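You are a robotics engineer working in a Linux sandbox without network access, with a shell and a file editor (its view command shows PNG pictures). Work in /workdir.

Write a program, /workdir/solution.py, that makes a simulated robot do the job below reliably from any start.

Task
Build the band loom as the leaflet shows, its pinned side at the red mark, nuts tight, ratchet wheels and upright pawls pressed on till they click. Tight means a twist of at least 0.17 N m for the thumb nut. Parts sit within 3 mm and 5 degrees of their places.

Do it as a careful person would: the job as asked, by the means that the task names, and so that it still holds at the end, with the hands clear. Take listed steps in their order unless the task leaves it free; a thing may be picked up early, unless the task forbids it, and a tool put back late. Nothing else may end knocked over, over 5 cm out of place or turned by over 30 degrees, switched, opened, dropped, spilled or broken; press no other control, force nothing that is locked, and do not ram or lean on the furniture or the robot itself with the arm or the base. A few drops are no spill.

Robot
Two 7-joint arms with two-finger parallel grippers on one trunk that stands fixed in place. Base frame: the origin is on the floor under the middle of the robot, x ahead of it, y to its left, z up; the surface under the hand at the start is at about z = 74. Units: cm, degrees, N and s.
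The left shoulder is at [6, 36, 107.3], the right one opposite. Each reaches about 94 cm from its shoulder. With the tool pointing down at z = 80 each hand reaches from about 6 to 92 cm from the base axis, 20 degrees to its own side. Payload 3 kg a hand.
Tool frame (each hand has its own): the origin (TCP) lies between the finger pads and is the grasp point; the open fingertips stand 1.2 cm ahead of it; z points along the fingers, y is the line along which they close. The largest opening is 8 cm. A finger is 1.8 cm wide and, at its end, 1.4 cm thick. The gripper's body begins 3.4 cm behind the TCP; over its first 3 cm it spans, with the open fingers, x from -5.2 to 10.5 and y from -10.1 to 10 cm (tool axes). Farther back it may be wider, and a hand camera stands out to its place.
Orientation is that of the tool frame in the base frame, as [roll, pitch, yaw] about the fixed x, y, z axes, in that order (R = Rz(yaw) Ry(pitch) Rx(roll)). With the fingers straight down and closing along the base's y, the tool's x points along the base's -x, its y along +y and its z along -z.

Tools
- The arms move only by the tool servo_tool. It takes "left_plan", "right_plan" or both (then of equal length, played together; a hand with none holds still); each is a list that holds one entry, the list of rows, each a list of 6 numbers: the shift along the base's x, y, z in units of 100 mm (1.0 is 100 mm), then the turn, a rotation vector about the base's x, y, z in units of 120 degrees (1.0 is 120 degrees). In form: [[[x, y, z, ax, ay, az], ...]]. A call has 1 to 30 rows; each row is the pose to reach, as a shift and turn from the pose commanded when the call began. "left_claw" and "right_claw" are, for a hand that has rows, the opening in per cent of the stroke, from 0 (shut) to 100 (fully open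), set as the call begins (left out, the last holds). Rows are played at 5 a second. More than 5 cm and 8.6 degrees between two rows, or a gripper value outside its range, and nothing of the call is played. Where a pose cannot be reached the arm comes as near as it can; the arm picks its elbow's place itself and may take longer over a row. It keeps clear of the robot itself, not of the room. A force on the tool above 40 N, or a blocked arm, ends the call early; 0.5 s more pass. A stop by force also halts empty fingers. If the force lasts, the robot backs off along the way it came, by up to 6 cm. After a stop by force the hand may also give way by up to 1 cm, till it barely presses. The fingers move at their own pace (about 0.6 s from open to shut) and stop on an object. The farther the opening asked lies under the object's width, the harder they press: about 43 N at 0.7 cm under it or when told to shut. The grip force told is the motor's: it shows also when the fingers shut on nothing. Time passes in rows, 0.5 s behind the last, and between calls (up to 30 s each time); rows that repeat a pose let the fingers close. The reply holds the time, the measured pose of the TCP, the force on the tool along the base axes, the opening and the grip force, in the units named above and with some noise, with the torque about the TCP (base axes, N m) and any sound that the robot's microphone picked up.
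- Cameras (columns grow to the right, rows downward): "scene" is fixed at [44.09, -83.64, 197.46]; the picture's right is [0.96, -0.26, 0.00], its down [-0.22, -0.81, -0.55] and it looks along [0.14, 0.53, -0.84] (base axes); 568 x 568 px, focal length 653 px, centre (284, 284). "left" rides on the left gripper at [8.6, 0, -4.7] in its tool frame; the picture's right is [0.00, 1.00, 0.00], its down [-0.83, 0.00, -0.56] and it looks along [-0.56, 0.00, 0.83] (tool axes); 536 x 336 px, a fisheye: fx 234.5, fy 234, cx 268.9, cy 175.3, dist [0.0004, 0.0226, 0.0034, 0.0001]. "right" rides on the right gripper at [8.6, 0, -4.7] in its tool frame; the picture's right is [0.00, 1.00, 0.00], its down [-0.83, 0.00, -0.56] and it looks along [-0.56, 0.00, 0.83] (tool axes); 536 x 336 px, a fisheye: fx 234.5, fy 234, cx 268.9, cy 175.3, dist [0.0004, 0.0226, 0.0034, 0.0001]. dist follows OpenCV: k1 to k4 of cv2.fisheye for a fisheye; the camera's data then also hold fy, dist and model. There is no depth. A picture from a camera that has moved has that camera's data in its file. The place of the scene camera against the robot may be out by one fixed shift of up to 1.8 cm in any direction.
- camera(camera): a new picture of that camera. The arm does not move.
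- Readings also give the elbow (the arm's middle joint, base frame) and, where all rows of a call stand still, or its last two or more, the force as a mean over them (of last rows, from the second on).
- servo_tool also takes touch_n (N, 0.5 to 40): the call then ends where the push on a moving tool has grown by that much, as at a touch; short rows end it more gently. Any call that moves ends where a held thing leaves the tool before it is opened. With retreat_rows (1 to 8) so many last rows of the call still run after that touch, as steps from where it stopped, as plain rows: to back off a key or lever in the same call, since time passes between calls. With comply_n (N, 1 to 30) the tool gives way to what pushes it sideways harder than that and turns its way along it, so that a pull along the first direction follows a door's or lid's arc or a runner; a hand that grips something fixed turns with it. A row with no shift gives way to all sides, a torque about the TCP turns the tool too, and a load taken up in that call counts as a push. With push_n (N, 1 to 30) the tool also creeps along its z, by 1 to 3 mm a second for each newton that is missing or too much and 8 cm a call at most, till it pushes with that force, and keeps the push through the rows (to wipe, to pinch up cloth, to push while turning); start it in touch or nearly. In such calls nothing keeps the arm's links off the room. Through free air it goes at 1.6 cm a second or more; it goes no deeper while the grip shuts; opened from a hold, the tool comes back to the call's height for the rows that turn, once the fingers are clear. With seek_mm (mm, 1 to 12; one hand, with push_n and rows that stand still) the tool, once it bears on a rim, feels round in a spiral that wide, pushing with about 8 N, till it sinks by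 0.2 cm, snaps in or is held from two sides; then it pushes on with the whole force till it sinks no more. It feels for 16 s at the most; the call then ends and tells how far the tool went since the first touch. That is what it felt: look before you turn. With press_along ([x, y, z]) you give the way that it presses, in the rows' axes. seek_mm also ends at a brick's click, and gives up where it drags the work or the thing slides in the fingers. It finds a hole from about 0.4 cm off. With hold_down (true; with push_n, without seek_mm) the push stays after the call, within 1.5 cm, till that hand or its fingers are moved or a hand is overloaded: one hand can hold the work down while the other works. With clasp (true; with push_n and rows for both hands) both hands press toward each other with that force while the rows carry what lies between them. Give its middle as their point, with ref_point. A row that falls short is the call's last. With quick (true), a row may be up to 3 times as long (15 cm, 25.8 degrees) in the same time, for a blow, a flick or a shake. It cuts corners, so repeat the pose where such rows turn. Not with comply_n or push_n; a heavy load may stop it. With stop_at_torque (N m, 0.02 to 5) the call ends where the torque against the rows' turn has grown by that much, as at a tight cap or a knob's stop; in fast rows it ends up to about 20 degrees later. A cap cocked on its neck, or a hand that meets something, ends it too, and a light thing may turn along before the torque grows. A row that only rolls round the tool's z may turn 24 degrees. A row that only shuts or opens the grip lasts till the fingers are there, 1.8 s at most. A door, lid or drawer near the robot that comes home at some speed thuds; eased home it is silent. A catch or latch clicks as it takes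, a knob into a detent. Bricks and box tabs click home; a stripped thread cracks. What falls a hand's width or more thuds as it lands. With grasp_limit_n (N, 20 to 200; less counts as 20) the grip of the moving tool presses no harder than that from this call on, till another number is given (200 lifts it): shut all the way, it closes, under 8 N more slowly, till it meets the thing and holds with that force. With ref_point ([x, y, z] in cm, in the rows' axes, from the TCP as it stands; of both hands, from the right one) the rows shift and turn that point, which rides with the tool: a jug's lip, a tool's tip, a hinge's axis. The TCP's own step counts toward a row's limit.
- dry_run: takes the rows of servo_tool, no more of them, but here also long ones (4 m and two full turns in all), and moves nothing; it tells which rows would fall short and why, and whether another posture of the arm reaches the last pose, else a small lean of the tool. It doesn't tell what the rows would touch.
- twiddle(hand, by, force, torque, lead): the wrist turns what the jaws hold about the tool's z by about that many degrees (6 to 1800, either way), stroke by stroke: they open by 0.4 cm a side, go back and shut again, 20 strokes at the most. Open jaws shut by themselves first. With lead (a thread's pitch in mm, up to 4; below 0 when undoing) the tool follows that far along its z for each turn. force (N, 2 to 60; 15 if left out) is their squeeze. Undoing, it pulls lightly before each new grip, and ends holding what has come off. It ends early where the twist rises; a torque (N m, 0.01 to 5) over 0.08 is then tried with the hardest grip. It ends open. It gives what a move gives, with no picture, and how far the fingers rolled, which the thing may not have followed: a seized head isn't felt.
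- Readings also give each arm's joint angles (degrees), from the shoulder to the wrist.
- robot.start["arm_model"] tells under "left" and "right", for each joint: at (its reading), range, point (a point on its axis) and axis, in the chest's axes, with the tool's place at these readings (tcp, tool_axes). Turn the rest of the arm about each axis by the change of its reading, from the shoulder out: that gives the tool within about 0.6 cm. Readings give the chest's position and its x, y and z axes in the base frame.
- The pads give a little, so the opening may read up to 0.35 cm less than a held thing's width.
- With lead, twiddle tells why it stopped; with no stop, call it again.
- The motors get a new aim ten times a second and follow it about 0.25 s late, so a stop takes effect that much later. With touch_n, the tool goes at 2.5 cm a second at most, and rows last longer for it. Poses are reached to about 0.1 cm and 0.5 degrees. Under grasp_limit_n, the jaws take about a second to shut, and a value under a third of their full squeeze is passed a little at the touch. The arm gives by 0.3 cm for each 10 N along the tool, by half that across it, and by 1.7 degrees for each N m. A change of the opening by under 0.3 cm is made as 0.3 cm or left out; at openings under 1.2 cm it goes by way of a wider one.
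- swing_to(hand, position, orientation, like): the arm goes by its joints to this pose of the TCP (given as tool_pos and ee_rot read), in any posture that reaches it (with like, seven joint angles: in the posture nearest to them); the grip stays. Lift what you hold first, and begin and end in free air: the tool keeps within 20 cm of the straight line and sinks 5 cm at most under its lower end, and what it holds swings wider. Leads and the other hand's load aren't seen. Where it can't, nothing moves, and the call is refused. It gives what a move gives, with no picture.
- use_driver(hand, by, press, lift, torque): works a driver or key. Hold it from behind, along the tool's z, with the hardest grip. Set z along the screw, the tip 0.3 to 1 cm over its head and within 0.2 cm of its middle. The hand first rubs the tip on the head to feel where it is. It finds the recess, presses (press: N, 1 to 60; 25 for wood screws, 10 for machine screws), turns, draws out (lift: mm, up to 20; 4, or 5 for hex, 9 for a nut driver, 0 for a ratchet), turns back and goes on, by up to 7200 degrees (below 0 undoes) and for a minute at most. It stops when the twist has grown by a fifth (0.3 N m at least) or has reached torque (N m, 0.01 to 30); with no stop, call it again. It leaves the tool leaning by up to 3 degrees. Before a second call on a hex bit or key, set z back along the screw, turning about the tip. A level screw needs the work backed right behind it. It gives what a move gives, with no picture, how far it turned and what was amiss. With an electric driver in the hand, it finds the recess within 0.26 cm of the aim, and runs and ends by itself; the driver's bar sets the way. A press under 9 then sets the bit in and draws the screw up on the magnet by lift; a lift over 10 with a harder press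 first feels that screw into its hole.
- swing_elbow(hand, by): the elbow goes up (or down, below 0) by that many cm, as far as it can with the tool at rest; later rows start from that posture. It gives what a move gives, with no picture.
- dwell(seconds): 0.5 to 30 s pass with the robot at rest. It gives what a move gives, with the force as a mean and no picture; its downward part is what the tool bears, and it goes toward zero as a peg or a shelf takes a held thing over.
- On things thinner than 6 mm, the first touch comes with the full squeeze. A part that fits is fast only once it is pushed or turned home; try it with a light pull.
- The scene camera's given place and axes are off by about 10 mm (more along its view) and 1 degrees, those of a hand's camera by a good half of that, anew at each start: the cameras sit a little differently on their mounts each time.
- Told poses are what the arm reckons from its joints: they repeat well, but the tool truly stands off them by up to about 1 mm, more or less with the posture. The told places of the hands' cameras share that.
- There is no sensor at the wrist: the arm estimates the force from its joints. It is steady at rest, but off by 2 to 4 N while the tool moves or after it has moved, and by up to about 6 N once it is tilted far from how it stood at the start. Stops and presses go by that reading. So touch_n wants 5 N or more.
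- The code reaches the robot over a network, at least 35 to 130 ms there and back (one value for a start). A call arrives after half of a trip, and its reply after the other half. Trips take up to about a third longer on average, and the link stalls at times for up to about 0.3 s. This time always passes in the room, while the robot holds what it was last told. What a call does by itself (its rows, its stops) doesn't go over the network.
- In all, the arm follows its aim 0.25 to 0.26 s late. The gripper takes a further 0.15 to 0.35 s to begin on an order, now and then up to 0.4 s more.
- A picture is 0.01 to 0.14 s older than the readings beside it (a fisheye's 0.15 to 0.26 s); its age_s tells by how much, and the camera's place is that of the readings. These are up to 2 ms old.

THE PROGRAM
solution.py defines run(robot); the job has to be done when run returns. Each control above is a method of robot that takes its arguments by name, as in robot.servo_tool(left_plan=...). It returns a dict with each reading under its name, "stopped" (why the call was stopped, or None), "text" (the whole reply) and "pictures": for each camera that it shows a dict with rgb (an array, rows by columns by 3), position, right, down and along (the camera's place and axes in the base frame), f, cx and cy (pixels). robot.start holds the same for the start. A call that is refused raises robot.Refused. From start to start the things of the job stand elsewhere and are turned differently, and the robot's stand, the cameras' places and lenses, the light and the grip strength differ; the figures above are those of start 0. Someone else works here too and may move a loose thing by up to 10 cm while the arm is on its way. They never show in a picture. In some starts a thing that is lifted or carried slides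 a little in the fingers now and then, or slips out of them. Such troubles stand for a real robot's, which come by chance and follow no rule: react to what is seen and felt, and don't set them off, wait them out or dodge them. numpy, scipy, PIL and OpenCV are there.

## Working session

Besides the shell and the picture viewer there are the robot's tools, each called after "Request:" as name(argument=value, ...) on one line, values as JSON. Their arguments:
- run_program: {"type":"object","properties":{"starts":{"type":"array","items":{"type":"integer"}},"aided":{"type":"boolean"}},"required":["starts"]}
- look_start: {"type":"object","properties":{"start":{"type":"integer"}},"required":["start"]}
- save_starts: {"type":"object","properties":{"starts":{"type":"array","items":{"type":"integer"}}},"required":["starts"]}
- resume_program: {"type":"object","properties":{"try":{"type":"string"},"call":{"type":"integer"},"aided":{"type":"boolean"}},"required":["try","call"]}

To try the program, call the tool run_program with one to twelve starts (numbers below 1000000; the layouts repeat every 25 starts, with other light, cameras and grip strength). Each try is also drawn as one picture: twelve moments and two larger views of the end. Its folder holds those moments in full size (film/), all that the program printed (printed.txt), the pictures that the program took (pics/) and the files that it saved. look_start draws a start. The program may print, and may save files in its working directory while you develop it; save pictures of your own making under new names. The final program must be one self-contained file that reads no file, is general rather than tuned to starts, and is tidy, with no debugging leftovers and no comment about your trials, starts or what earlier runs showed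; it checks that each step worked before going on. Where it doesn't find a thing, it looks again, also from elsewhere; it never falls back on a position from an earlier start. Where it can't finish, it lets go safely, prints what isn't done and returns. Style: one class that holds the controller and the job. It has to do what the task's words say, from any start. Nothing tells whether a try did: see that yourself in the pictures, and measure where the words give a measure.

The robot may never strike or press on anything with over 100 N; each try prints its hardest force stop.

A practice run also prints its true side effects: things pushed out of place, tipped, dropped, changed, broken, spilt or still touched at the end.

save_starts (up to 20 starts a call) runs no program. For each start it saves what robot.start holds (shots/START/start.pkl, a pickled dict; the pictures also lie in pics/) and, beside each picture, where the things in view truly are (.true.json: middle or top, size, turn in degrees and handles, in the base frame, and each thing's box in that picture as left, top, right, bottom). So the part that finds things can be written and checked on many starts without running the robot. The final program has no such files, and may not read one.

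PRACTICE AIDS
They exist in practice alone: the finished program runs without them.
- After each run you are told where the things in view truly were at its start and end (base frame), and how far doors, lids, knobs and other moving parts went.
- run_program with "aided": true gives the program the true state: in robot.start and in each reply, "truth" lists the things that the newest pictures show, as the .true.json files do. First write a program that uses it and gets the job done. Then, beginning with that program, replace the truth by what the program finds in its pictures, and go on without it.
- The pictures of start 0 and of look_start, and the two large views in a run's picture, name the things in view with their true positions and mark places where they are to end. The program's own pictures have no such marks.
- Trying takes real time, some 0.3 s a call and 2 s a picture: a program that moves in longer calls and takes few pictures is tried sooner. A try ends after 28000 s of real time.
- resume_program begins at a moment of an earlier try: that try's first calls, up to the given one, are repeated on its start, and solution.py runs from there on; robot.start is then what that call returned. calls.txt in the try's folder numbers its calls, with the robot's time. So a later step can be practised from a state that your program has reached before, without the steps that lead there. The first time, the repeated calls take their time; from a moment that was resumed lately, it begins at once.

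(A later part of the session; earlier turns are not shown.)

View /workdir/v/w1.png

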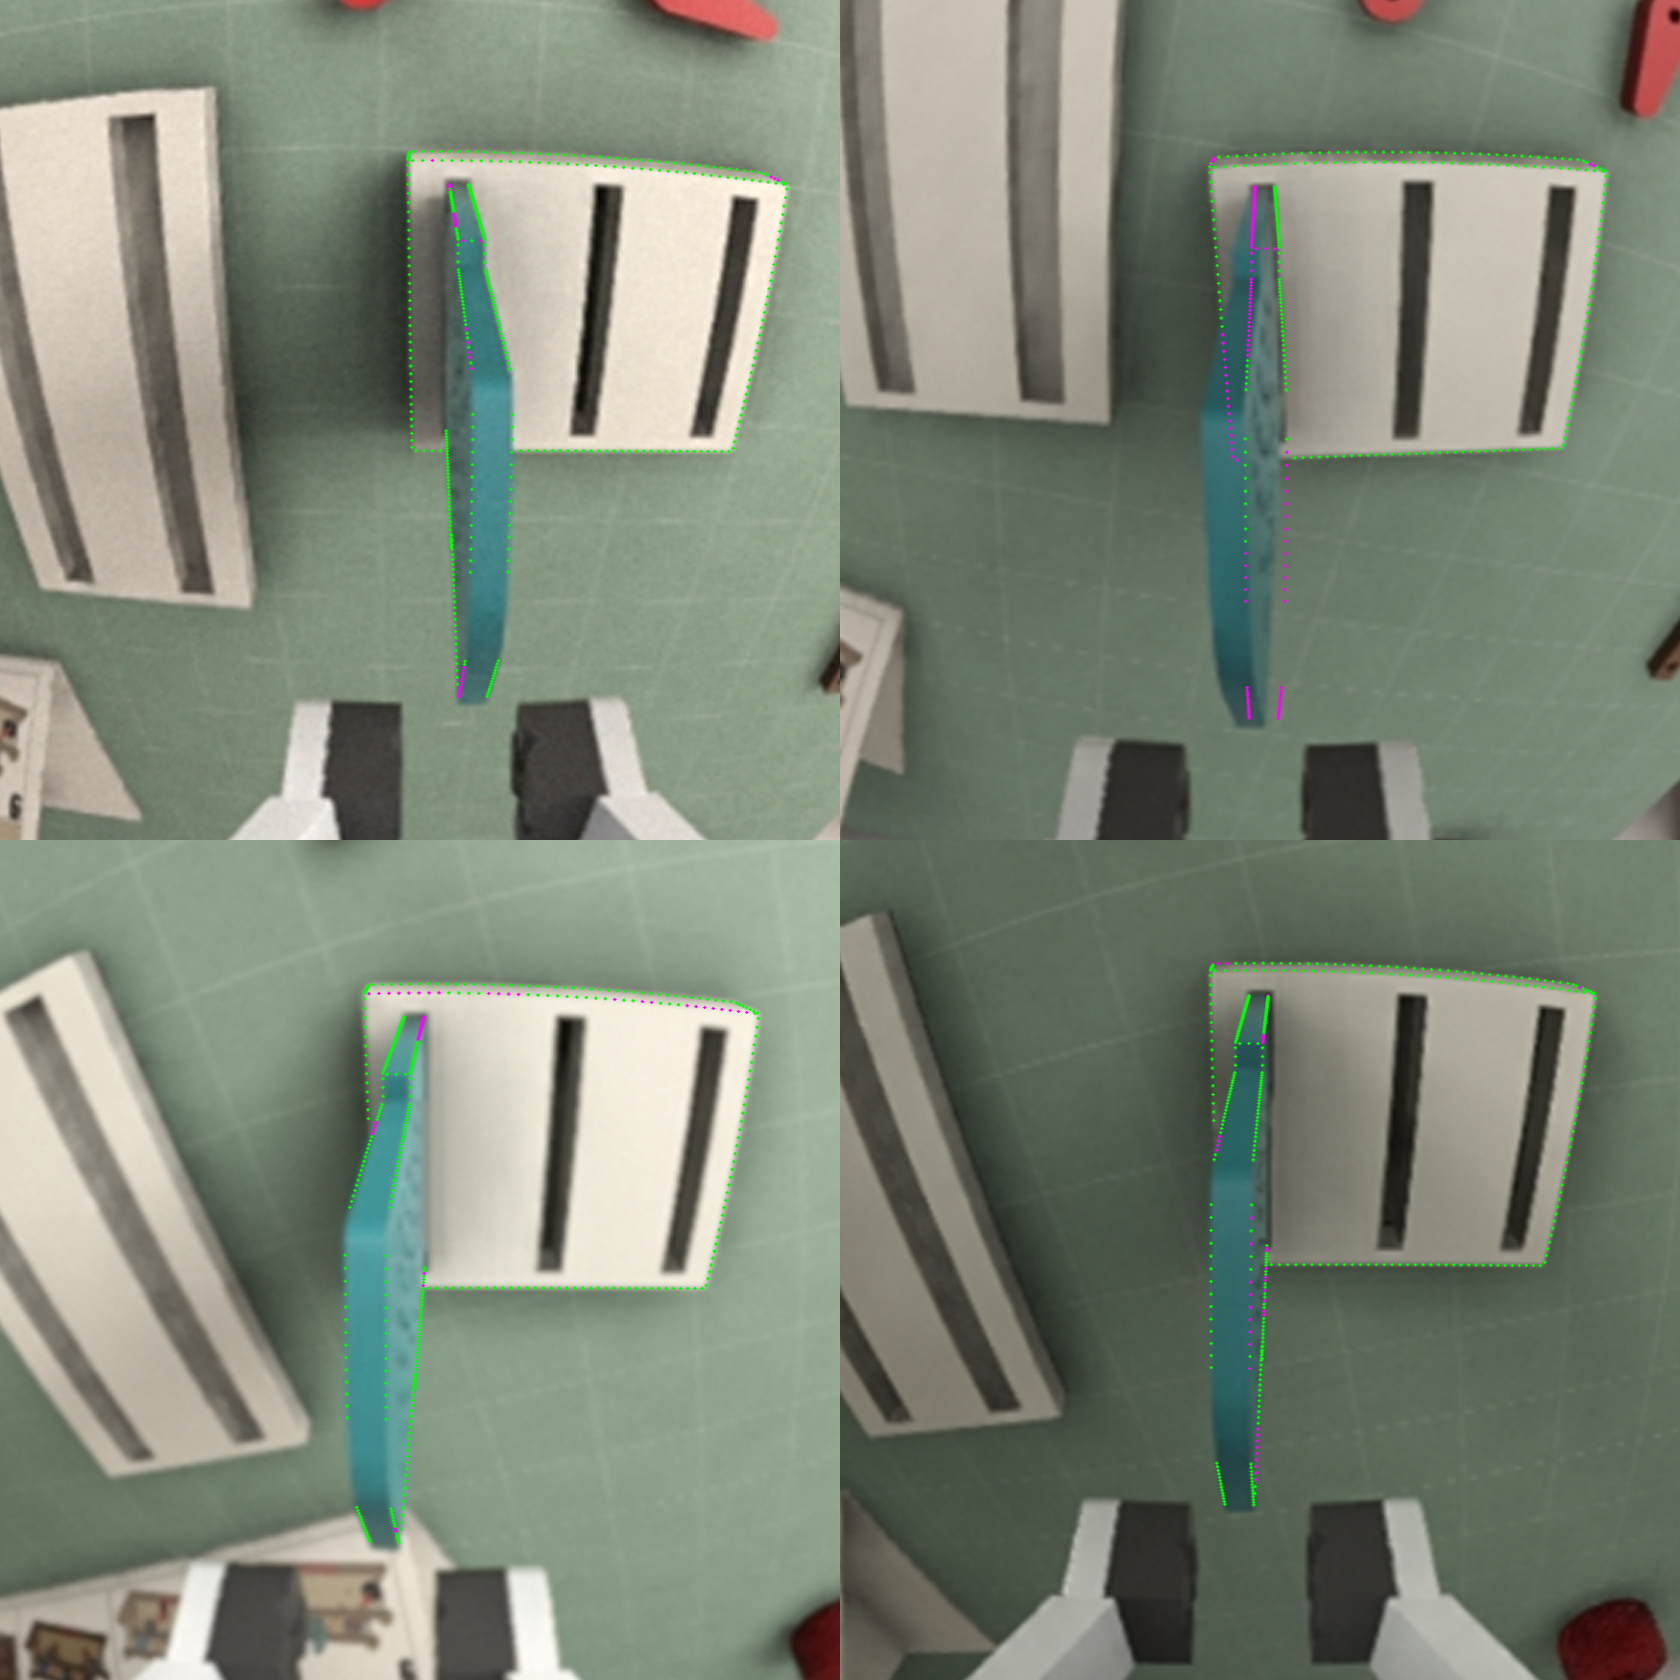

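```bash
cd /workdir && wc -l src/*.py && cat src/d_fit.py
```

```text
    87 src/a_geometry.py
   254 src/b_shapes.py
    52 src/c_camera.py
   164 src/d_fit.py
   247 src/e_find.py
    70 src/f_arms.py
   408 src/g_plan.py
   708 src/h_builder.py
  1990 total

# ---------------------------------------------------------------- fitting shapes to pictures

REACH_PX, STEP_PX = 14.0, 0.5
MOUNT_SPREAD = (0.5, 0.5, 0.9, 0.5, 0.5, 0.5)
OFFSETS = np.arange(-REACH_PX, REACH_PX + STEP_PX / 2, STEP_PX)


def outline(shape, camera):
    """The edge samples of a shape that face a camera at this place in the shape's frame."""
    found = [shape.edges]
    for k in shape.round:
        along = np.eye(3)[shape.axis[k]]
        flat = (camera - shape.middle[k]) * (1 - along)
        radius, distance = shape.half[k] @ (1 - along) / 2, np.linalg.norm(flat)
        if distance > 1.2 * radius:
            for side in (-1, 1):
                out = flat * radius / distance ** 2 + side * np.cross(along, flat / distance) * np.sqrt(1 - (radius / distance) ** 2)
                middle, half = shape.middle[k] + radius * out, shape.half[k] * along
                edge = line(middle - half, middle + half, flat, -flat, shape.pitch)
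                edge[:, 2:] += 1e-3 * out
                found.append(edge[depth_in(shape, edge[:, 0] + 0.004 * out).min(1) > 0])
    edges = np.concatenate(found)
    return edges[(((camera - edges[:, :1]) * edges[:, 2:]).sum(2) > 0).any(1)]


def hidden(points, camera, things, own=None, grow=0.12):
    """Which points the things hide from a camera. A thing has a shape and a pose."""
    shut = np.zeros(len(points), bool)
    for thing in things:
        shape, back = thing.shape, inverse(thing.pose)
        start = carry(back, camera)
        way = carry(back, points) - start
        bounds = Record(middle=(shape.low + shape.high)[None] / 2, half=(shape.high - shape.low)[None] / 2, axis=np.array([-1]))
        near = np.flatnonzero(~shut & (ray_hits(bounds, start, way, grow)[:, 0] < 1))
        if len(near):
            hit = ray_hits(shape, start, way[near], -0.003 if thing is own else grow).min(1)
            shut[near] = (1 - hit) * np.linalg.norm(way[near], axis=1) > (0.05 if thing is own else 4 * grow)
    return shut


def trace(view, things, thing, frame):
    """The visible edge samples of a thing in a view, how sharply the picture changes across each, and how
    they move with a step of the frame or of the camera."""
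    shape, pose = thing.shape, thing.pose
    camera = eye(view)
    edges = outline(shape, carry(inverse(pose), camera[:3, 3]))
    to_camera = inverse(camera) @ pose
    pixels = to_pixels(view, carry(to_camera, edges[:, 0]))
    keep = in_picture(view, pixels)
    keep[keep] = ~hidden(carry(pose, edges[keep, 0]), camera[:3, 3], view.shades + things, thing)
    edges, pixels = edges[keep], pixels[keep]
    if len(edges) < 4:
        return None
    local = carry(to_camera, edges[:, 0])
    slopes = np.stack([to_pixels(view, local + 1e-3 * axis) - pixels for axis in np.eye(3)], 2) / 1e-3
    along = np.einsum("nij,nj->ni", slopes, edges[:, 1] @ to_camera[:3, :3].T)
    span = np.linalg.norm(along, axis=1) * shape.pitch
    along = unit(along)
    normal = along[:, ::-1] * (1, -1)
    outward = np.einsum("nij,nj->ni", slopes, edges[:, 2:].sum(1) @ to_camera[:3, :3].T)
    normal *= np.where((outward * normal).sum(1) < 0, -1, 1)[:, None]
    weight = np.clip(span / 3, 0.05, 1)
    first, second = cKDTree(pixels).query_pairs(5, output_type="ndarray").T
    apart = np.abs(((pixels[first] - pixels[second]) * normal[first]).sum(1))
    crowded = (apart > 0.5) & (apart < 2.6) & (np.abs((normal[first] * normal[second]).sum(1)) > 0.96)
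    weight[np.concatenate([first[crowded], second[crowded]])] *= 0.15
    spots = pixels[:, None] + OFFSETS[:, None] * normal[:, None]
    colour = sum(sample(view.image, spots + side * along[:, None]) for side in (-1, 0, 1)) / 3
    change = np.zeros(colour.shape[:2])
    change[:, 1:-1] = np.linalg.norm(colour[:, 2:] - colour[:, :-2], axis=2)
    pull = np.einsum("ni,nij->nj", normal, slopes)
    to_frame = inverse(frame) @ camera
    own = pull @ to_frame[:3, :3].T
    return Record(pixels=pixels, weight=weight, change=change, view=view,
                  by_thing=np.hstack([own, np.radians(np.cross(carry(to_frame, local), own))]),
                  by_camera=-np.hstack([pull, np.radians(np.cross(local, pull))]))


def nearest_edge(change, expected, window):
    """For each sample the offset of the best edge near the expected one, and how clear that edge is."""
    peak = np.zeros_like(change)
    peak[:, 1:-1] = change[:, 1:-1] * (change[:, 1:-1] >= change[:, :-2]) * (change[:, 1:-1] > change[:, 2:])
    merit = np.sqrt(peak) * np.maximum(0, 1 - ((OFFSETS - expected[:, None]) / window) ** 2)
    rows, best = np.arange(len(change)), np.clip(merit.argmax(1), 2, len(OFFSETS) - 3)
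    before, top, after = (change[rows, best + k] for k in (-2, 0, 2))
    fine = np.clip((before - after) / np.minimum(before - 2 * top + after, -1e-6), -1, 1)
    return OFFSETS[best] + fine * STEP_PX, np.clip((top - 2.5) / 8, 0, 1) * (merit.max(1) > 0)


def search(change, weight, slope, spread, tries=1500):
    """The step of the unknowns, within about twice their spread, that lays the samples on the most edges."""
    chosen = np.random.default_rng(0).choice(len(weight), min(len(weight), 300), replace=False, p=weight / weight.sum())
    change, slope = np.sqrt(change[chosen]).astype(np.float32), slope[chosen] * spread
    chance = np.random.default_rng(1)
    best, rows = np.zeros((1, len(spread))), np.arange(len(chosen))
    reach = np.sqrt((slope ** 2).sum(1).mean())
    for scale in (1.0, 0.4, 0.15):
        blur = np.clip(0.3 * reach * scale, 0.3, 2.0) / STEP_PX
        smooth = cv2.GaussianBlur(change, (2 * int(2 * blur) + 3, 1), blur)
        smooth -= smooth.mean(1, keepdims=True)
        smooth[:, [0, -1]] = 0
        pool = np.vstack([best, best[chance.integers(len(best), size=tries)] + scale * chance.normal(size=(tries, len(spread)))])
        index = np.clip(np.rint((pool @ slope.T + REACH_PX) / STEP_PX).astype(int), 0, len(OFFSETS) - 1)
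        merit = smooth[rows, index].mean(1) - 0.004 * (pool ** 2).sum(1)
        best = pool[np.argsort(-merit)[:8]]
    return best[0] * spread


def settle(change, weight, slope, spread, offset, start, windows):
    """Robust least squares for a step of the unknowns. The prior lies at -offset with the given spread."""
    step = start
    for window in windows:
        found, clear = nearest_edge(change, slope @ step, window)
        for _ in range(3):
            miss = found - slope @ step
            trust = weight * clear / (1 + (miss / (0.25 * window)) ** 2) ** 2 / 0.8 ** 2
            normal = slope.T @ (slope * trust[:, None]) + np.diag(spread ** -2.0)
            step = np.linalg.solve(normal, slope.T @ (trust * found) - offset / spread ** 2)
    return step, (np.abs(found - slope @ step) < 1.0) * clear, np.sqrt(np.diag(np.linalg.inv(normal)))


def fit(views, things, groups, spread, rough=None, mounts=()):
    """Moves each group of things, as one body, till its edges lie on those in the views. Spread tells how far
    off each group may be, rough how far to search for it first. Camera mounts that are given are corrected
    too; once no search is needed, the fingertips in the pictures help with that.
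    Gives for each group the share of its edges that were found, their number and the doubt that is left."""
    spreads = np.concatenate([spread] * len(groups) + [MOUNT_SPREAD] * len(mounts))
    total = np.zeros(len(spreads))
    for stage, windows in enumerate([(6, 4), (4, 2.5), (2.5, 1.5)][0 if mounts or rough is not None else 1:]):
        traces = [(k, trace(view, things, thing, group[0].pose)) for k, group in enumerate(groups) for thing in group for view in views]
        if mounts and rough is None:
            traces += [(-1, trace(view, [], view.shades[0], view.tool)) for view in views]
        traces = [(k, t) for k, t in traces if t is not None]
        if not traces:
            return [Record(share=0.0, support=0.0, doubt=np.array(spread)) for _ in groups]
        change, weight = np.vstack([t.change for _, t in traces]), np.concatenate([t.weight for _, t in traces])
        owner = np.concatenate([np.full(len(t.weight), k) for k, t in traces])
        slope = np.vstack([np.hstack([t.by_thing * (j == k) for j in range(len(groups))]
                                     + [t.by_camera * (t.view.mount is mount) for mount in mounts]) for k, t in traces])
        start = np.zeros(len(spreads))
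        if stage == 0 and rough is not None:
            wide = np.concatenate([rough] * len(groups) + [MOUNT_SPREAD] * len(mounts))
            start = search(change, weight, slope, wide)
            total -= start
        step, met, doubt = settle(change, weight, slope, spreads, total, start, windows)
        total += step
        for group, own in zip(groups, step.reshape(-1, 6)):
            put_at(group, group[0].pose @ nudge(own))
        for mount, own in zip(mounts, step.reshape(-1, 6)[len(groups):]):
            mount.pose = mount.pose @ nudge(own)
    return [Record(share=met @ (weight * (owner == k)) / max(weight @ (owner == k), 1e-6), support=met @ (weight * (owner == k)),
                   doubt=doubt[6 * k:6 * k + 6]) for k in range(len(groups))]


def best_fit(views, things, group, starts, spread, rough):
    """Fits a group from each of some poses, and keeps the fit that finds the most edges."""
    tries = []
    for start in starts:
        put_at(group, start)
        tries.append((fit(views, things, [group], spread, rough)[0], group[0].pose))
    found, pose = max(tries, key=lambda pair: pair[0].share)
    put_at(group, pose)
    return found
```

```bash
cd /workdir && cat src/h_builder.py | head -420
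```

```text
# ---------------------------------------------------------------- the job

# Pairs of lookouts for the two hands: x, y, yaw and lean.
LOOKOUTS = (((57, 50, 0, 0), (57, -22, 0, 0)), ((57, 14, 0, 0), (57, -60, 0, 0)),
            ((72, 8, -180, -18), (74, -52, 180, -18)), ((74, 44, -180, -18), (72, -18, 180, -18)))
PARKING = {"left": pointing_down((48, 47, 105)), "right": pointing_down((48, -47, 105))}
PARKED_POSTURE = [-6, -18, -6, 140, -3, 58, -10]
# Where a hand swings between pointing down and pointing ahead, over the table, and the joint angles for both.
DOWN = {"left": pointing_down((72, 30, 105)), "right": pointing_down((72, -30, 105))}
AHEAD = {"left": pointing_down((74, 14, 104), 180, -90), "right": pointing_down((74, -14, 104), 180, -90)}
DOWN_POSTURE, AHEAD_POSTURE = [3, 21, 2, 93, -1, 66, 6], [51, 23, -31, 115, -149, 45, -11]
WHOLE_TABLE = (48, 99, -76, 70)
# How far off a part in the fingers may be and how far to search, in the tool's axes: as taken, and after it has slid.
SNUG, SNUG_ROUGH = (0.08, 0.03, 0.05, 0.1, 0.2, 0.2), (0.08, 0.02, 0.05, 0.01, 0.2, 0.1)
SLID, SLID_ROUGH = (0.3, 0.03, 0.3, 0.2, 3, 0.3), (0.25, 0.02, 0.25, 0.01, 2, 0.1)
# The same for a pawl, which is held by its round end, and for a part that the other hand holds.
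TWISTED, TWISTED_ROUGH = (0.3, 0.1, 0.3, 0.2, 3, 4), (0.25, 0.05, 0.25, 0.01, 2, 2)
OFFERED, OFFERED_ROUGH = (0.3, 0.3, 0.3, 1, 2, 1), (0.2, 0.2, 0.2, 0.3, 1, 0.3)
# The turns from which a wheel's teeth are sought.
PHASES = (0, 7.5, -7.5)
# How far before a part the hand stops to look, and how far from the other hand it turns.
HOVER, STANDOFF = 4.5, 14.0
# The angle of one stroke on a nut, and the twists (N m) to try for in turn, since weak fingers slip on a tight nut.
STROKE, TWISTS = 280, (0.27, 0.27, 0.27, 0.25, 0.25, 0.23, 0.23, 0.21, 0.21)


class LoomBuilder:
    """Finds the parts, slides the base to the table's edge and seats the parts in the leaflet's order."""

    def __init__(self, robot):
        self.robot, self.readings = robot, robot.start
        self.aim = {hand: self.tool(hand) for hand in HANDS}
        self.told = {hand: inverse(self.tool(hand)) @ self.camera_pose(robot.start["pictures"][hand]) for hand in HANDS}
        self.mount = {hand: Record(pose=self.told[hand]) for hand in HANDS}
        self.load = dict.fromkeys(HANDS)
        self.things, self.base, self.table, self.clicked = [], None, None, False

    # ------------------------------------------------------------ arms and cameras

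    def tool(self, hand):
        pose = shift(*self.readings[hand + "_tool_pos"])
        pose[:3, :3] = Rotation.from_euler("xyz", self.readings[hand + "_ee_rot"], degrees=True).as_matrix()
        return pose

    def width(self, hand):
        return self.readings[hand + "_width"]

    @staticmethod
    def claws(width, *hands):
        return {hand + "_claw": 12.5 * min(width, OPEN) for hand in hands}

    def hand_points(self, hand):
        return carry(self.tool(hand), hand_shape(round(self.width(hand), 1)).skin)

    @staticmethod
    def camera_pose(picture):
        pose = shift(*picture["position"])
        pose[:3, :3] = Rotation.from_matrix(np.array([picture[k] for k in ("right", "down", "along")]).T).as_matrix()
        return pose

    def note(self, readings):
        """Takes in a reply: held parts go with their hands."""
        self.readings = readings
        self.clicked |= "snap" in readings["text"] or "click" in readings["text"]
        for hand, load in self.load.items():
            if load:
                load.part.pose = self.tool(hand) @ load.held

    def play(self, paths, rest=0, **options):
        """Leads hands through poses, and tells whether they came to the end unhindered."""
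        count = max(map(len, paths.values())) + rest
        paths = {hand: path + path[-1:] * (count - len(path)) for hand, path in paths.items()}
        done = 0
        while done < count:
            rows = {hand: np.array([gap(self.aim[hand], pose) for pose in path[done:done + 30]]) for hand, path in paths.items()}
            wide = np.flatnonzero(np.max([np.linalg.norm(r[:, 3:], axis=1) for r in rows.values()], axis=0) > 165)
            size = wide[0] if len(wide) else min(30, count - done)
            plans = {hand + "_plan": [(r[:size] / (10, 10, 10, 120, 120, 120)).tolist()] for hand, r in rows.items()}
            self.note(self.robot.servo_tool(**plans, **options))
            done += size
            stopped = self.readings["stopped"]
            for hand, path in paths.items():
                if not stopped and "push_n" not in options:
                    self.aim[hand] = path[done - 1]
                elif "touch_n" in options and "on the row's line" in stopped:
                    way = unit(gap(self.aim[hand], path[done - 1])[:3])
                    self.aim[hand] = moved(self.aim[hand], way * (gap(self.aim[hand], self.tool(hand))[:3] @ way))
                else:
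                    self.aim[hand] = self.tool(hand)
            self.check_loads()
            if stopped:
                return False
        return True

    def check_loads(self):
        for hand, load in self.load.items():
            if load and ("(%s hand): the held thing left" % hand in (self.readings["stopped"] or "") or self.width(hand) < load.width - 0.35):
                self.lose(hand)

    def lose(self, hand):
        """Notes that a part has slipped from the fingers. That is felt late, so it is sought a little back along its way."""
        load, self.load[hand] = self.load[hand], None
        part, back = load.part, (load.origin - load.part.pose)[:2, 3]
        x, y = part.pose[:2, 3] + unit(back) * min(6.0, np.linalg.norm(back) / 2)
        part.pose, part.lost = lying(x, y, heading(part.pose), TABLE + REST[part.kind]), True
        raise RuntimeError("the %s slipped from the fingers" % part.kind)

    def go(self, hand, goal, pace=3.0, rest=0, **options):
        return self.play({hand: stretch_of(hand, self.aim[hand], goal, pace)}, rest, **options)

    def set_fingers(self, width, *hands):
        self.play({hand: [self.aim[hand]] for hand in hands}, **self.claws(width, *hands))

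    def raise_elbow(self, hand):
        """Brings back an elbow that has drifted aside, as it does while the wrist rolls far."""
        side = unit(np.cross(UP, self.aim[hand][:3, 3] - SHOULDER[hand]))
        if self.aim[hand][2, 2] < -0.95 and abs((self.readings[hand + "_elbow"] - SHOULDER[hand]) @ side) > 6:
            self.note(self.robot.swing_elbow(hand=hand, by=20))

    def travel(self, hand, goal, width=None):
        """Takes a hand over the things to a pose."""
        self.raise_elbow(hand)
        load = self.load[hand] and self.load[hand].part
        path = route(hand, self.aim[hand], goal, width or self.width(hand), self.things, load)
        if not self.play({hand: path}, rest=2, **(self.claws(width, hand) if width else {})):
            raise RuntimeError("the %s hand was stopped on its way: %s" % (hand, self.readings["stopped"]))
        if (np.abs(gap(self.tool(hand), goal)) > (2,) * 3 + (10,) * 3).any():
            self.aim[hand] = self.tool(hand)
            raise RuntimeError("the %s hand fell short" % hand)

    def park(self, hand):
        if np.linalg.norm(gap(self.aim[hand], PARKING[hand])) > 5:
            self.travel(hand, PARKING[hand])

    def swing(self, hand, goal, posture):
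        """Goes by the joints to a pose with the fingers pointing ahead or down."""
        angles = [180, -90, 0] if goal[0, 2] > 0.5 else [180, 0, 180]
        self.note(self.robot.swing_to(hand=hand, position=goal[:3, 3].tolist(), orientation=angles, like=posture))
        self.aim[hand] = self.tool(hand)
        self.check_loads()

    def line_up(self, hand, goal, way):
        """Brings the held part exactly to a pose. It always arrives along the same way, since the joints stick a little."""
        load, aim = self.load[hand], goal
        for _ in range(4):
            tool = aim @ inverse(load.held)
            self.play({hand: stretch_of(hand, self.aim[hand], moved(tool, -0.8 * way), 2.0) + [moved(tool, -0.4 * way), tool]}, rest=2)
            miss = gap(load.part.pose, goal)
            ends = miss[:3] + np.cross(np.radians(miss[3:]), (load.part.shape.skin * (1, 1, 0)) @ goal[:3, :3].T)
            if np.linalg.norm(np.cross(ends, way), axis=1).max() < 0.05 and np.linalg.norm(miss[3:]) < 0.5 and abs(miss[:3] @ way) < 0.15:
                break
            aim = moved(aim, 0.8 * miss)

    def look(self, hand):
        """A view from a hand's camera. A picture is older than its pose, so it waits till the arm has stopped creeping."""
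        for _ in range(3):
            before = self.tool(hand)
            self.note(self.robot.dwell(seconds=0.5))
            if (np.abs(gap(before, self.tool(hand))) < (0.08,) * 3 + (0.15,) * 3).all():
                break
        picture = self.robot.camera(camera=hand)["pictures"][hand]
        shades = [Record(shape=finger_shade(round(self.width(hand), 1)), pose=self.tool(hand)),
                  Record(shape=hand_shape(round(self.width(OTHER[hand]), 1)), pose=self.tool(OTHER[hand]))]
        return Record(rgb=picture["rgb"], image=picture["rgb"].astype(np.float32), dist=np.array(picture["dist"]),
                      focus=np.array([picture["f"], picture["fy"]]), centre=np.array([picture["cx"], picture["cy"]]),
                      tool=self.camera_pose(picture) @ inverse(self.told[hand]), mount=self.mount[hand], shades=shades)

    # ------------------------------------------------------------ knowing where things are

    def group(self, thing):
        """The things that move together with one, the carrier first."""
        carrier = thing.rack or thing
        return [carrier] + [other for other in self.things if other.rack is carrier]

    def look_round(self):
        """Views of the whole table from above."""
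        views = []
        self.play({hand: stretch_of(hand, self.aim[hand], within_reach(hand, moved(self.aim[hand], (105 - self.aim[hand][2, 3]) * UP)))
                   for hand in HANDS})
        for spots in LOOKOUTS:
            goals = {hand: pointing_down((x, y, 105), yaw, lean) for hand, (x, y, yaw, lean) in zip(HANDS, spots)}
            self.play({hand: stretch_of(hand, self.aim[hand], goals[hand]) for hand in HANDS}, rest=2)
            views += [self.look(hand) for hand in HANDS]
        return views

    def find(self, views, kind):
        """Adds the likeliest new thing of a kind, with what stands in it, and gives that group."""
        first = new_thing(kind, lying(0, 0, 0))
        group = [first] + [new_thing(inside, first.pose @ offset, first) for inside, offset in RACKED.get(kind, ())]
        put_at(group, likeliest(views, self.things, group, WHOLE_TABLE)[1])
        self.things += group
        return group

    def survey(self):
        """Finds the table and all things on it, and how the hands' cameras truly sit."""
        views, mounts = self.look_round(), list(self.mount.values())
        for mount in mounts:
            mount.table = table_colour([view for view in views if view.mount is mount])
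        large = [self.find(views, kind) for kind in ("base", "panel rack", "board rack", "cradle")]
        for mount in mounts:
            fit([view for view in views if view.mount is mount], self.things, large[:1], FLAT, (0.3, 0.3, 0.01, 0.01, 0.01, 0.7), [mount])
        for group in large[1:]:
            fit(views, self.things, [group], FLAT, ROUGH)
        fit(views, self.things, large, FLAT, None, mounts)
        for kind in ["rail", "wheel", "pawl"] * 2 + ["nut"] * 4:
            fit(views, self.things, [self.find(views, kind)], FLAT, ROUGH)
        fit(views, self.things, [[thing] for thing in self.things], FLAT, None, mounts)
        pinned, plain = large[1][1:]
        if pins_seen(views, self.things, plain) > pins_seen(views, self.things, pinned):
            pinned.pose, plain.pose = plain.pose, pinned.pose
        self.base, self.table = large[0][0], table_plan(views, self.things)

    def refit(self, views, thing):
        """Corrects the place of a thing at rest, and tells whether it is about where it was thought to be."""
        members = self.group(thing)
        before = shift(*members[0].pose[:3, 3])
        group, phases = [Record(shape=NO_SHAPE, pose=before)] + members, PHASES if members[0].kind == "wheel" else (0,)
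        found = best_fit(views, self.things, group, [before @ turn(z=phase) for phase in phases], FLAT, ROUGH)
        if found.share > 0.5 and thing.rack and thing.rack.kind == "board rack":
            fit(views, self.things, [[thing]], LEANING, LEANING_ROUGH)
        if found.share > 0.5 and colour_share(views, self.things, thing)[0] > (0.1 if members[0] is self.base else 0.3):
            return True
        put_at(group, before)
        return False

    def refit_loom(self, views):
        """Corrects the place of the loom by its base and side panels, since the other parts have play."""
        firm = [thing for thing in self.group(self.base) if thing.kind in ("base", "pinned", "plain")]
        others = [Record(pose=self.base.pose)] + [thing for thing in self.group(self.base) if thing.kind not in ("base", "pinned", "plain")]
        found = fit(views, self.things, [firm], (0.3, 0.3, 0.04, 0.04, 0.04, 0.7), (0.25, 0.25, 0.01, 0.01, 0.01, 0.6))[0]
        put_at(others, self.base.pose)
        if found.share < 0.4:
            raise RuntimeError("the loom is not where it was")

    def view_of(self, hand, point, side, height):
        """A view of a point from a height. The side is the camera's bearing, from the robot's side toward the hand's own."""
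        tool = pointing_down((*point[:2], height), bearing(hand, point) + (side if hand == "right" else -side))
        self.travel(hand, clear_above(hand, tool @ shift(x=0.25 * (height - TABLE)), self.width(hand), self.things))
        return self.look(hand)

    def find_again(self, hand, thing, moved_away=True):
        """Looks for the base, a rack or what stands in them: round its old place from three sides, then all over the table."""
        group, views = self.group(thing), []
        others = [other for other in self.things if all(other is not member for member in group)]
        (x, y), reach = group[0].pose[:2, 3], 13 + np.linalg.norm(group[0].shape.high[:2])
        self.park(OTHER[hand])
        for side in (0, 60, -60, None):
            if side is None:
                views, box = self.look_round(), WHOLE_TABLE
            else:
                views, box = views + [self.view_of(hand, (x, y), side, 99)], (x - reach, x + reach, y - reach, y + reach)
            if not moved_away and self.refit(views, thing):
                return
            put_at(group, likeliest(views, others, group, box)[1])
            if self.refit(views, thing):
                return
        if thing.kind not in WIDTH:
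            raise RuntimeError("the %s cannot be found" % thing.kind)
        self.find_part(thing)

    def find_part(self, part):
        """Looks for a part that may lie anyhow: round its place, then all over the table, and closely where it shows."""
        others, (x, y) = [thing for thing in self.things if thing is not part], part.pose[:2, 3]
        reach, part.rack, part.lost = 14 + np.linalg.norm(part.shape.high[:2]), None, True
        for box in ((x - reach, x + reach, y - reach, y + reach), WHOLE_TABLE):
            hand = nearer_hand(part.pose[:3, 3])
            self.park(OTHER[hand])
            views = self.look_round() if box is WHOLE_TABLE else [self.view_of(hand, (x, y), side, 98) for side in (-90, 10, 130)]
            part.pose = likeliest_pose(views, others, part, box, self.table)
            centre = carry(part.pose, part.shape.centre)
            hand = nearer_hand(centre)
            self.park(OTHER[hand])
            views += [self.view_of(hand, centre, side, centre[2] + 10) for side in (180, 70, -40)]
            size = 4 + np.linalg.norm(part.shape.high - part.shape.low) / 2
            box = centre[0] - size, centre[0] + size, centre[1] - size, centre[1] + size
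            part.pose = likeliest_pose(views, others, part, box, self.table)
            if fit_fallen(views, self.things, part) > 0.45 and colour_share(views, self.things, part)[0] > 0.35:
                part.lost, part.astray = False, True
                return
        raise RuntimeError("the %s cannot be found" % part.kind)

    def tooth_phase(self, views, wheel):
        """The pose of a wheel, turned about its axis so that its teeth match the views."""
        pose = wheel.pose
        best_fit(views, self.things, [wheel], [pose @ turn(z=phase) for phase in PHASES], (0.08, 0.08, 0.05, 0.1, 0.1, 3), (0.06, 0.06, 0.05, 0.01, 0.01, 2))
        return pose @ turn(z=heading(inverse(pose) @ wheel.pose))

    def refit_load(self, hand, views):
        """Corrects where the held part sits in the fingers, and notes if it has slid or tilted in them."""
        load, tool = self.load[hand], self.tool(hand)
        group = [Record(shape=NO_SHAPE, pose=tool), load.part]
        if load.part.kind == "wheel":
            put_at(group[1:], self.tooth_phase(views, load.part))
        share, pose = fit(views, self.things, [group], SNUG, SNUG_ROUGH)[0].share, group[0].pose
        twists, spread = ((0, 8, -8), (TWISTED, TWISTED_ROUGH)) if load.part.kind == "pawl" else ((0,), (SLID, SLID_ROUGH))
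        slides = [shift(x, 0, z) @ turn(0, tilt, twist)
                  for (x, z), tilt, twist in product(((0, 0), (0, 0.7), (0, -0.7), (0.7, 0), (-0.7, 0)), (0, 6, -6, 12, -12), twists)]
        for _ in range(3):
            found = best_fit(views, self.things, group, [pose @ slide for slide in slides[:1 if share > 0.75 else None]], *spread)
            if found.share < share + 0.08:
                break
            share, pose = found.share, group[0].pose
        put_at(group, pose)
        load.held = inverse(tool) @ load.part.pose
        load.slid |= (np.abs(gap(tool, pose)) > (0.45,) * 3 + (3,) * 3).any()

    # ------------------------------------------------------------ taking and leaving

    def grasp(self, part, take):
        """Shuts a hand on a part. Tells whether it has it. From right above it, a rail's ends and the length of a
        thin part are hard to see, so these are first viewed from aside."""
        hand, opening, views = take.hand, min(take.width + GAPE, OPEN), []
        over = part.pose @ take.hold @ shift(z=-HOVER)
        if part.rack is None and part.kind in ("rail", "board", "heddle", "pinned", "plain"):
            sideways = np.copysign(55, np.mean(SPIN_RANGE[hand]) - arm_of(hand, over).spin)
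            aside = over @ shift(x=9) if part.kind == "rail" else moved(over, np.array([0, 0, 2, 0, 0, sideways]))
            self.travel(hand, clear_above(hand, aside, opening, self.things), opening)
            views.append(self.look(hand))
        self.travel(hand, over, opening)
        return self.refit(views + [self.look(hand)], part) and self.close_on(part, take)

    def close_on(self, part, take):
        """From just before a part, goes on with the fingers as wide as there is room, and shuts them. Tells whether it has it."""
        hand, tool = take.hand, part.pose @ take.hold
        points = np.vstack([cloud(self.things), self.hand_points(OTHER[hand])])
        opening = max((min(take.width + gape, OPEN) for gape in (2.6, 1.8, GAPE, TIGHT_GAPE)),
                      key=lambda width: min(room(hand_shape(round(width, 1)), tool @ shift(z=-back), points) for back in (0, 1.5, 3)))
        self.go(hand, tool @ shift(z=-HOVER + 0.5), rest=1, **self.claws(opening, hand))
        if self.go(hand, tool, 0.5, touch_n=9) or np.linalg.norm(gap(self.tool(hand), tool)[:3]) < 0.3:
            self.set_fingers(0, hand)
            if abs(self.width(hand) - take.width) < 0.25:
                return True
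            self.set_fingers(opening, hand)
        self.go(hand, tool @ shift(z=-HOVER))
        return False

    def load_up(self, part, plan, origin):
        """Notes that a hand has a part. The fingers have squared it up, except in the plane of their pads."""
        hand = plan.take.hand
        off = gap(inverse(plan.take.hold), inverse(self.tool(hand)) @ part.pose) * (1, 0, 1, 0, 1, 0)
        self.load[hand] = Record(part=part, held=moved(inverse(plan.leave.hold), off), width=self.width(hand), origin=origin, slid=False)
        part.rack, part.misses = None, []

    def pick(self, part, plan):
        """Takes a part and lifts it out of what it stands in. Tells whether that worked; if not, it looks for the part anew."""
        hand = plan.take.hand
        self.park(OTHER[hand])
        part.misses.append((hand, part.pose @ plan.take.hold))
        if not self.grasp(part, plan.take):
            if part.rack:
                self.find_again(hand, part)
            else:
                self.find_part(part)
            return False
        self.load_up(part, plan, part.pose)
        self.go(hand, moved(self.aim[hand], 2.5 * UP), 0.8)
        return True

    def take_over(self, part, plan):
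        """One hand offers the part that it holds, and the other takes it."""
        hand, giver, opening = plan.take.hand, OTHER[plan.take.hand], min(plan.take.width + GAPE, OPEN)
        self.travel(giver, plan.first.goal @ inverse(self.load[giver].held))
        self.refit_load(giver, [self.look(giver)])
        tool = part.pose @ plan.take.hold
        if room(hand_shape(round(opening, 1)), tool, self.hand_points(giver)) < 0.1:
            raise RuntimeError("the %s has slid in the fingers" % part.kind)
        self.travel(hand, tool @ shift(z=-STANDOFF), opening)
        self.go(hand, tool @ shift(z=-HOVER), 2.0, rest=2)
        fit([self.look(hand)], self.things, [[Record(shape=NO_SHAPE, pose=self.tool(giver)), part]], OFFERED, OFFERED_ROUGH)
        self.load[giver].held = inverse(self.tool(giver)) @ part.pose
        if not self.close_on(part, plan.take):
            self.go(hand, tool @ shift(z=-STANDOFF))
            raise RuntimeError("the %s could not be taken over" % part.kind)
        self.load_up(part, plan, self.load[giver].origin)
        self.let_go(giver, STANDOFF)
        self.park(giver)

    def let_go(self, hand, back=HOVER):
        """Opens the fingers a little and draws them off the part."""
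        self.load[hand] = None
        self.set_fingers(self.width(hand) + GAPE + 0.1, hand)
        self.go(hand, self.aim[hand] @ shift(z=-back), 1.5, rest=2)

    def set_down(self, hand, goal):
        """Stands the held part on the table."""
        load = self.load[hand]
        self.travel(hand, moved(goal, 2 * UP) @ inverse(load.held))
        self.refit_load(hand, [self.look(hand)])
        self.go(hand, moved(goal, 1.5 * UP) @ inverse(load.held))
        self.go(hand, moved(goal, -0.2 * UP) @ inverse(load.held), 0.25, touch_n=6)
        self.let_go(hand)
        load.part.pose, load.part.astray = goal, False

    def drag(self, part):
        """With shut fingers on its top, draws a part away from what leaves no room to take it."""
        plan = plan_drag(part, self.things, self.table)
        if plan is None:
            raise RuntimeError("the %s is out of reach" % part.kind)
        hand, tool, way = plan
        self.park(OTHER[hand])
        self.travel(hand, moved(tool, 2 * UP), 0.01)
        self.go(hand, moved(tool, -0.6 * UP), 0.25, touch_n=6)
        self.go(hand, moved(self.aim[hand], way), 0.5, push_n=6, press_along=[0, 0, -1])
        self.go(hand, moved(self.aim[hand], 5 * UP), 1.5, **self.claws(OPEN, hand))
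        self.find_part(part)

    def fetch(self, parts, goals, hands=HANDS):
        """Takes one of some parts, first of all one that has gone astray, in a grip that serves at one of some goals.
        Gives the hand and that goal."""
        for _ in range(8):
            near = np.array([self.base.pose[0, 3] + 8, self.base.pose[1, 3] / 2])
            plans = [(plan_carry(part, goals, self.things, free_places(part, self.things, self.table, near), hands), part) for part in parts]
            plan, part = min(plans, key=lambda pair: (pair[0] is None, not pair[1].astray, pair[0] and pair[0].cost))
            if plan is None:
                self.drag(part)
            elif self.pick(part, plan.first or plan):
                if plan.first:
                    self.take_over(part, plan)
                if any(plan.goal is goal for goal in goals):
```

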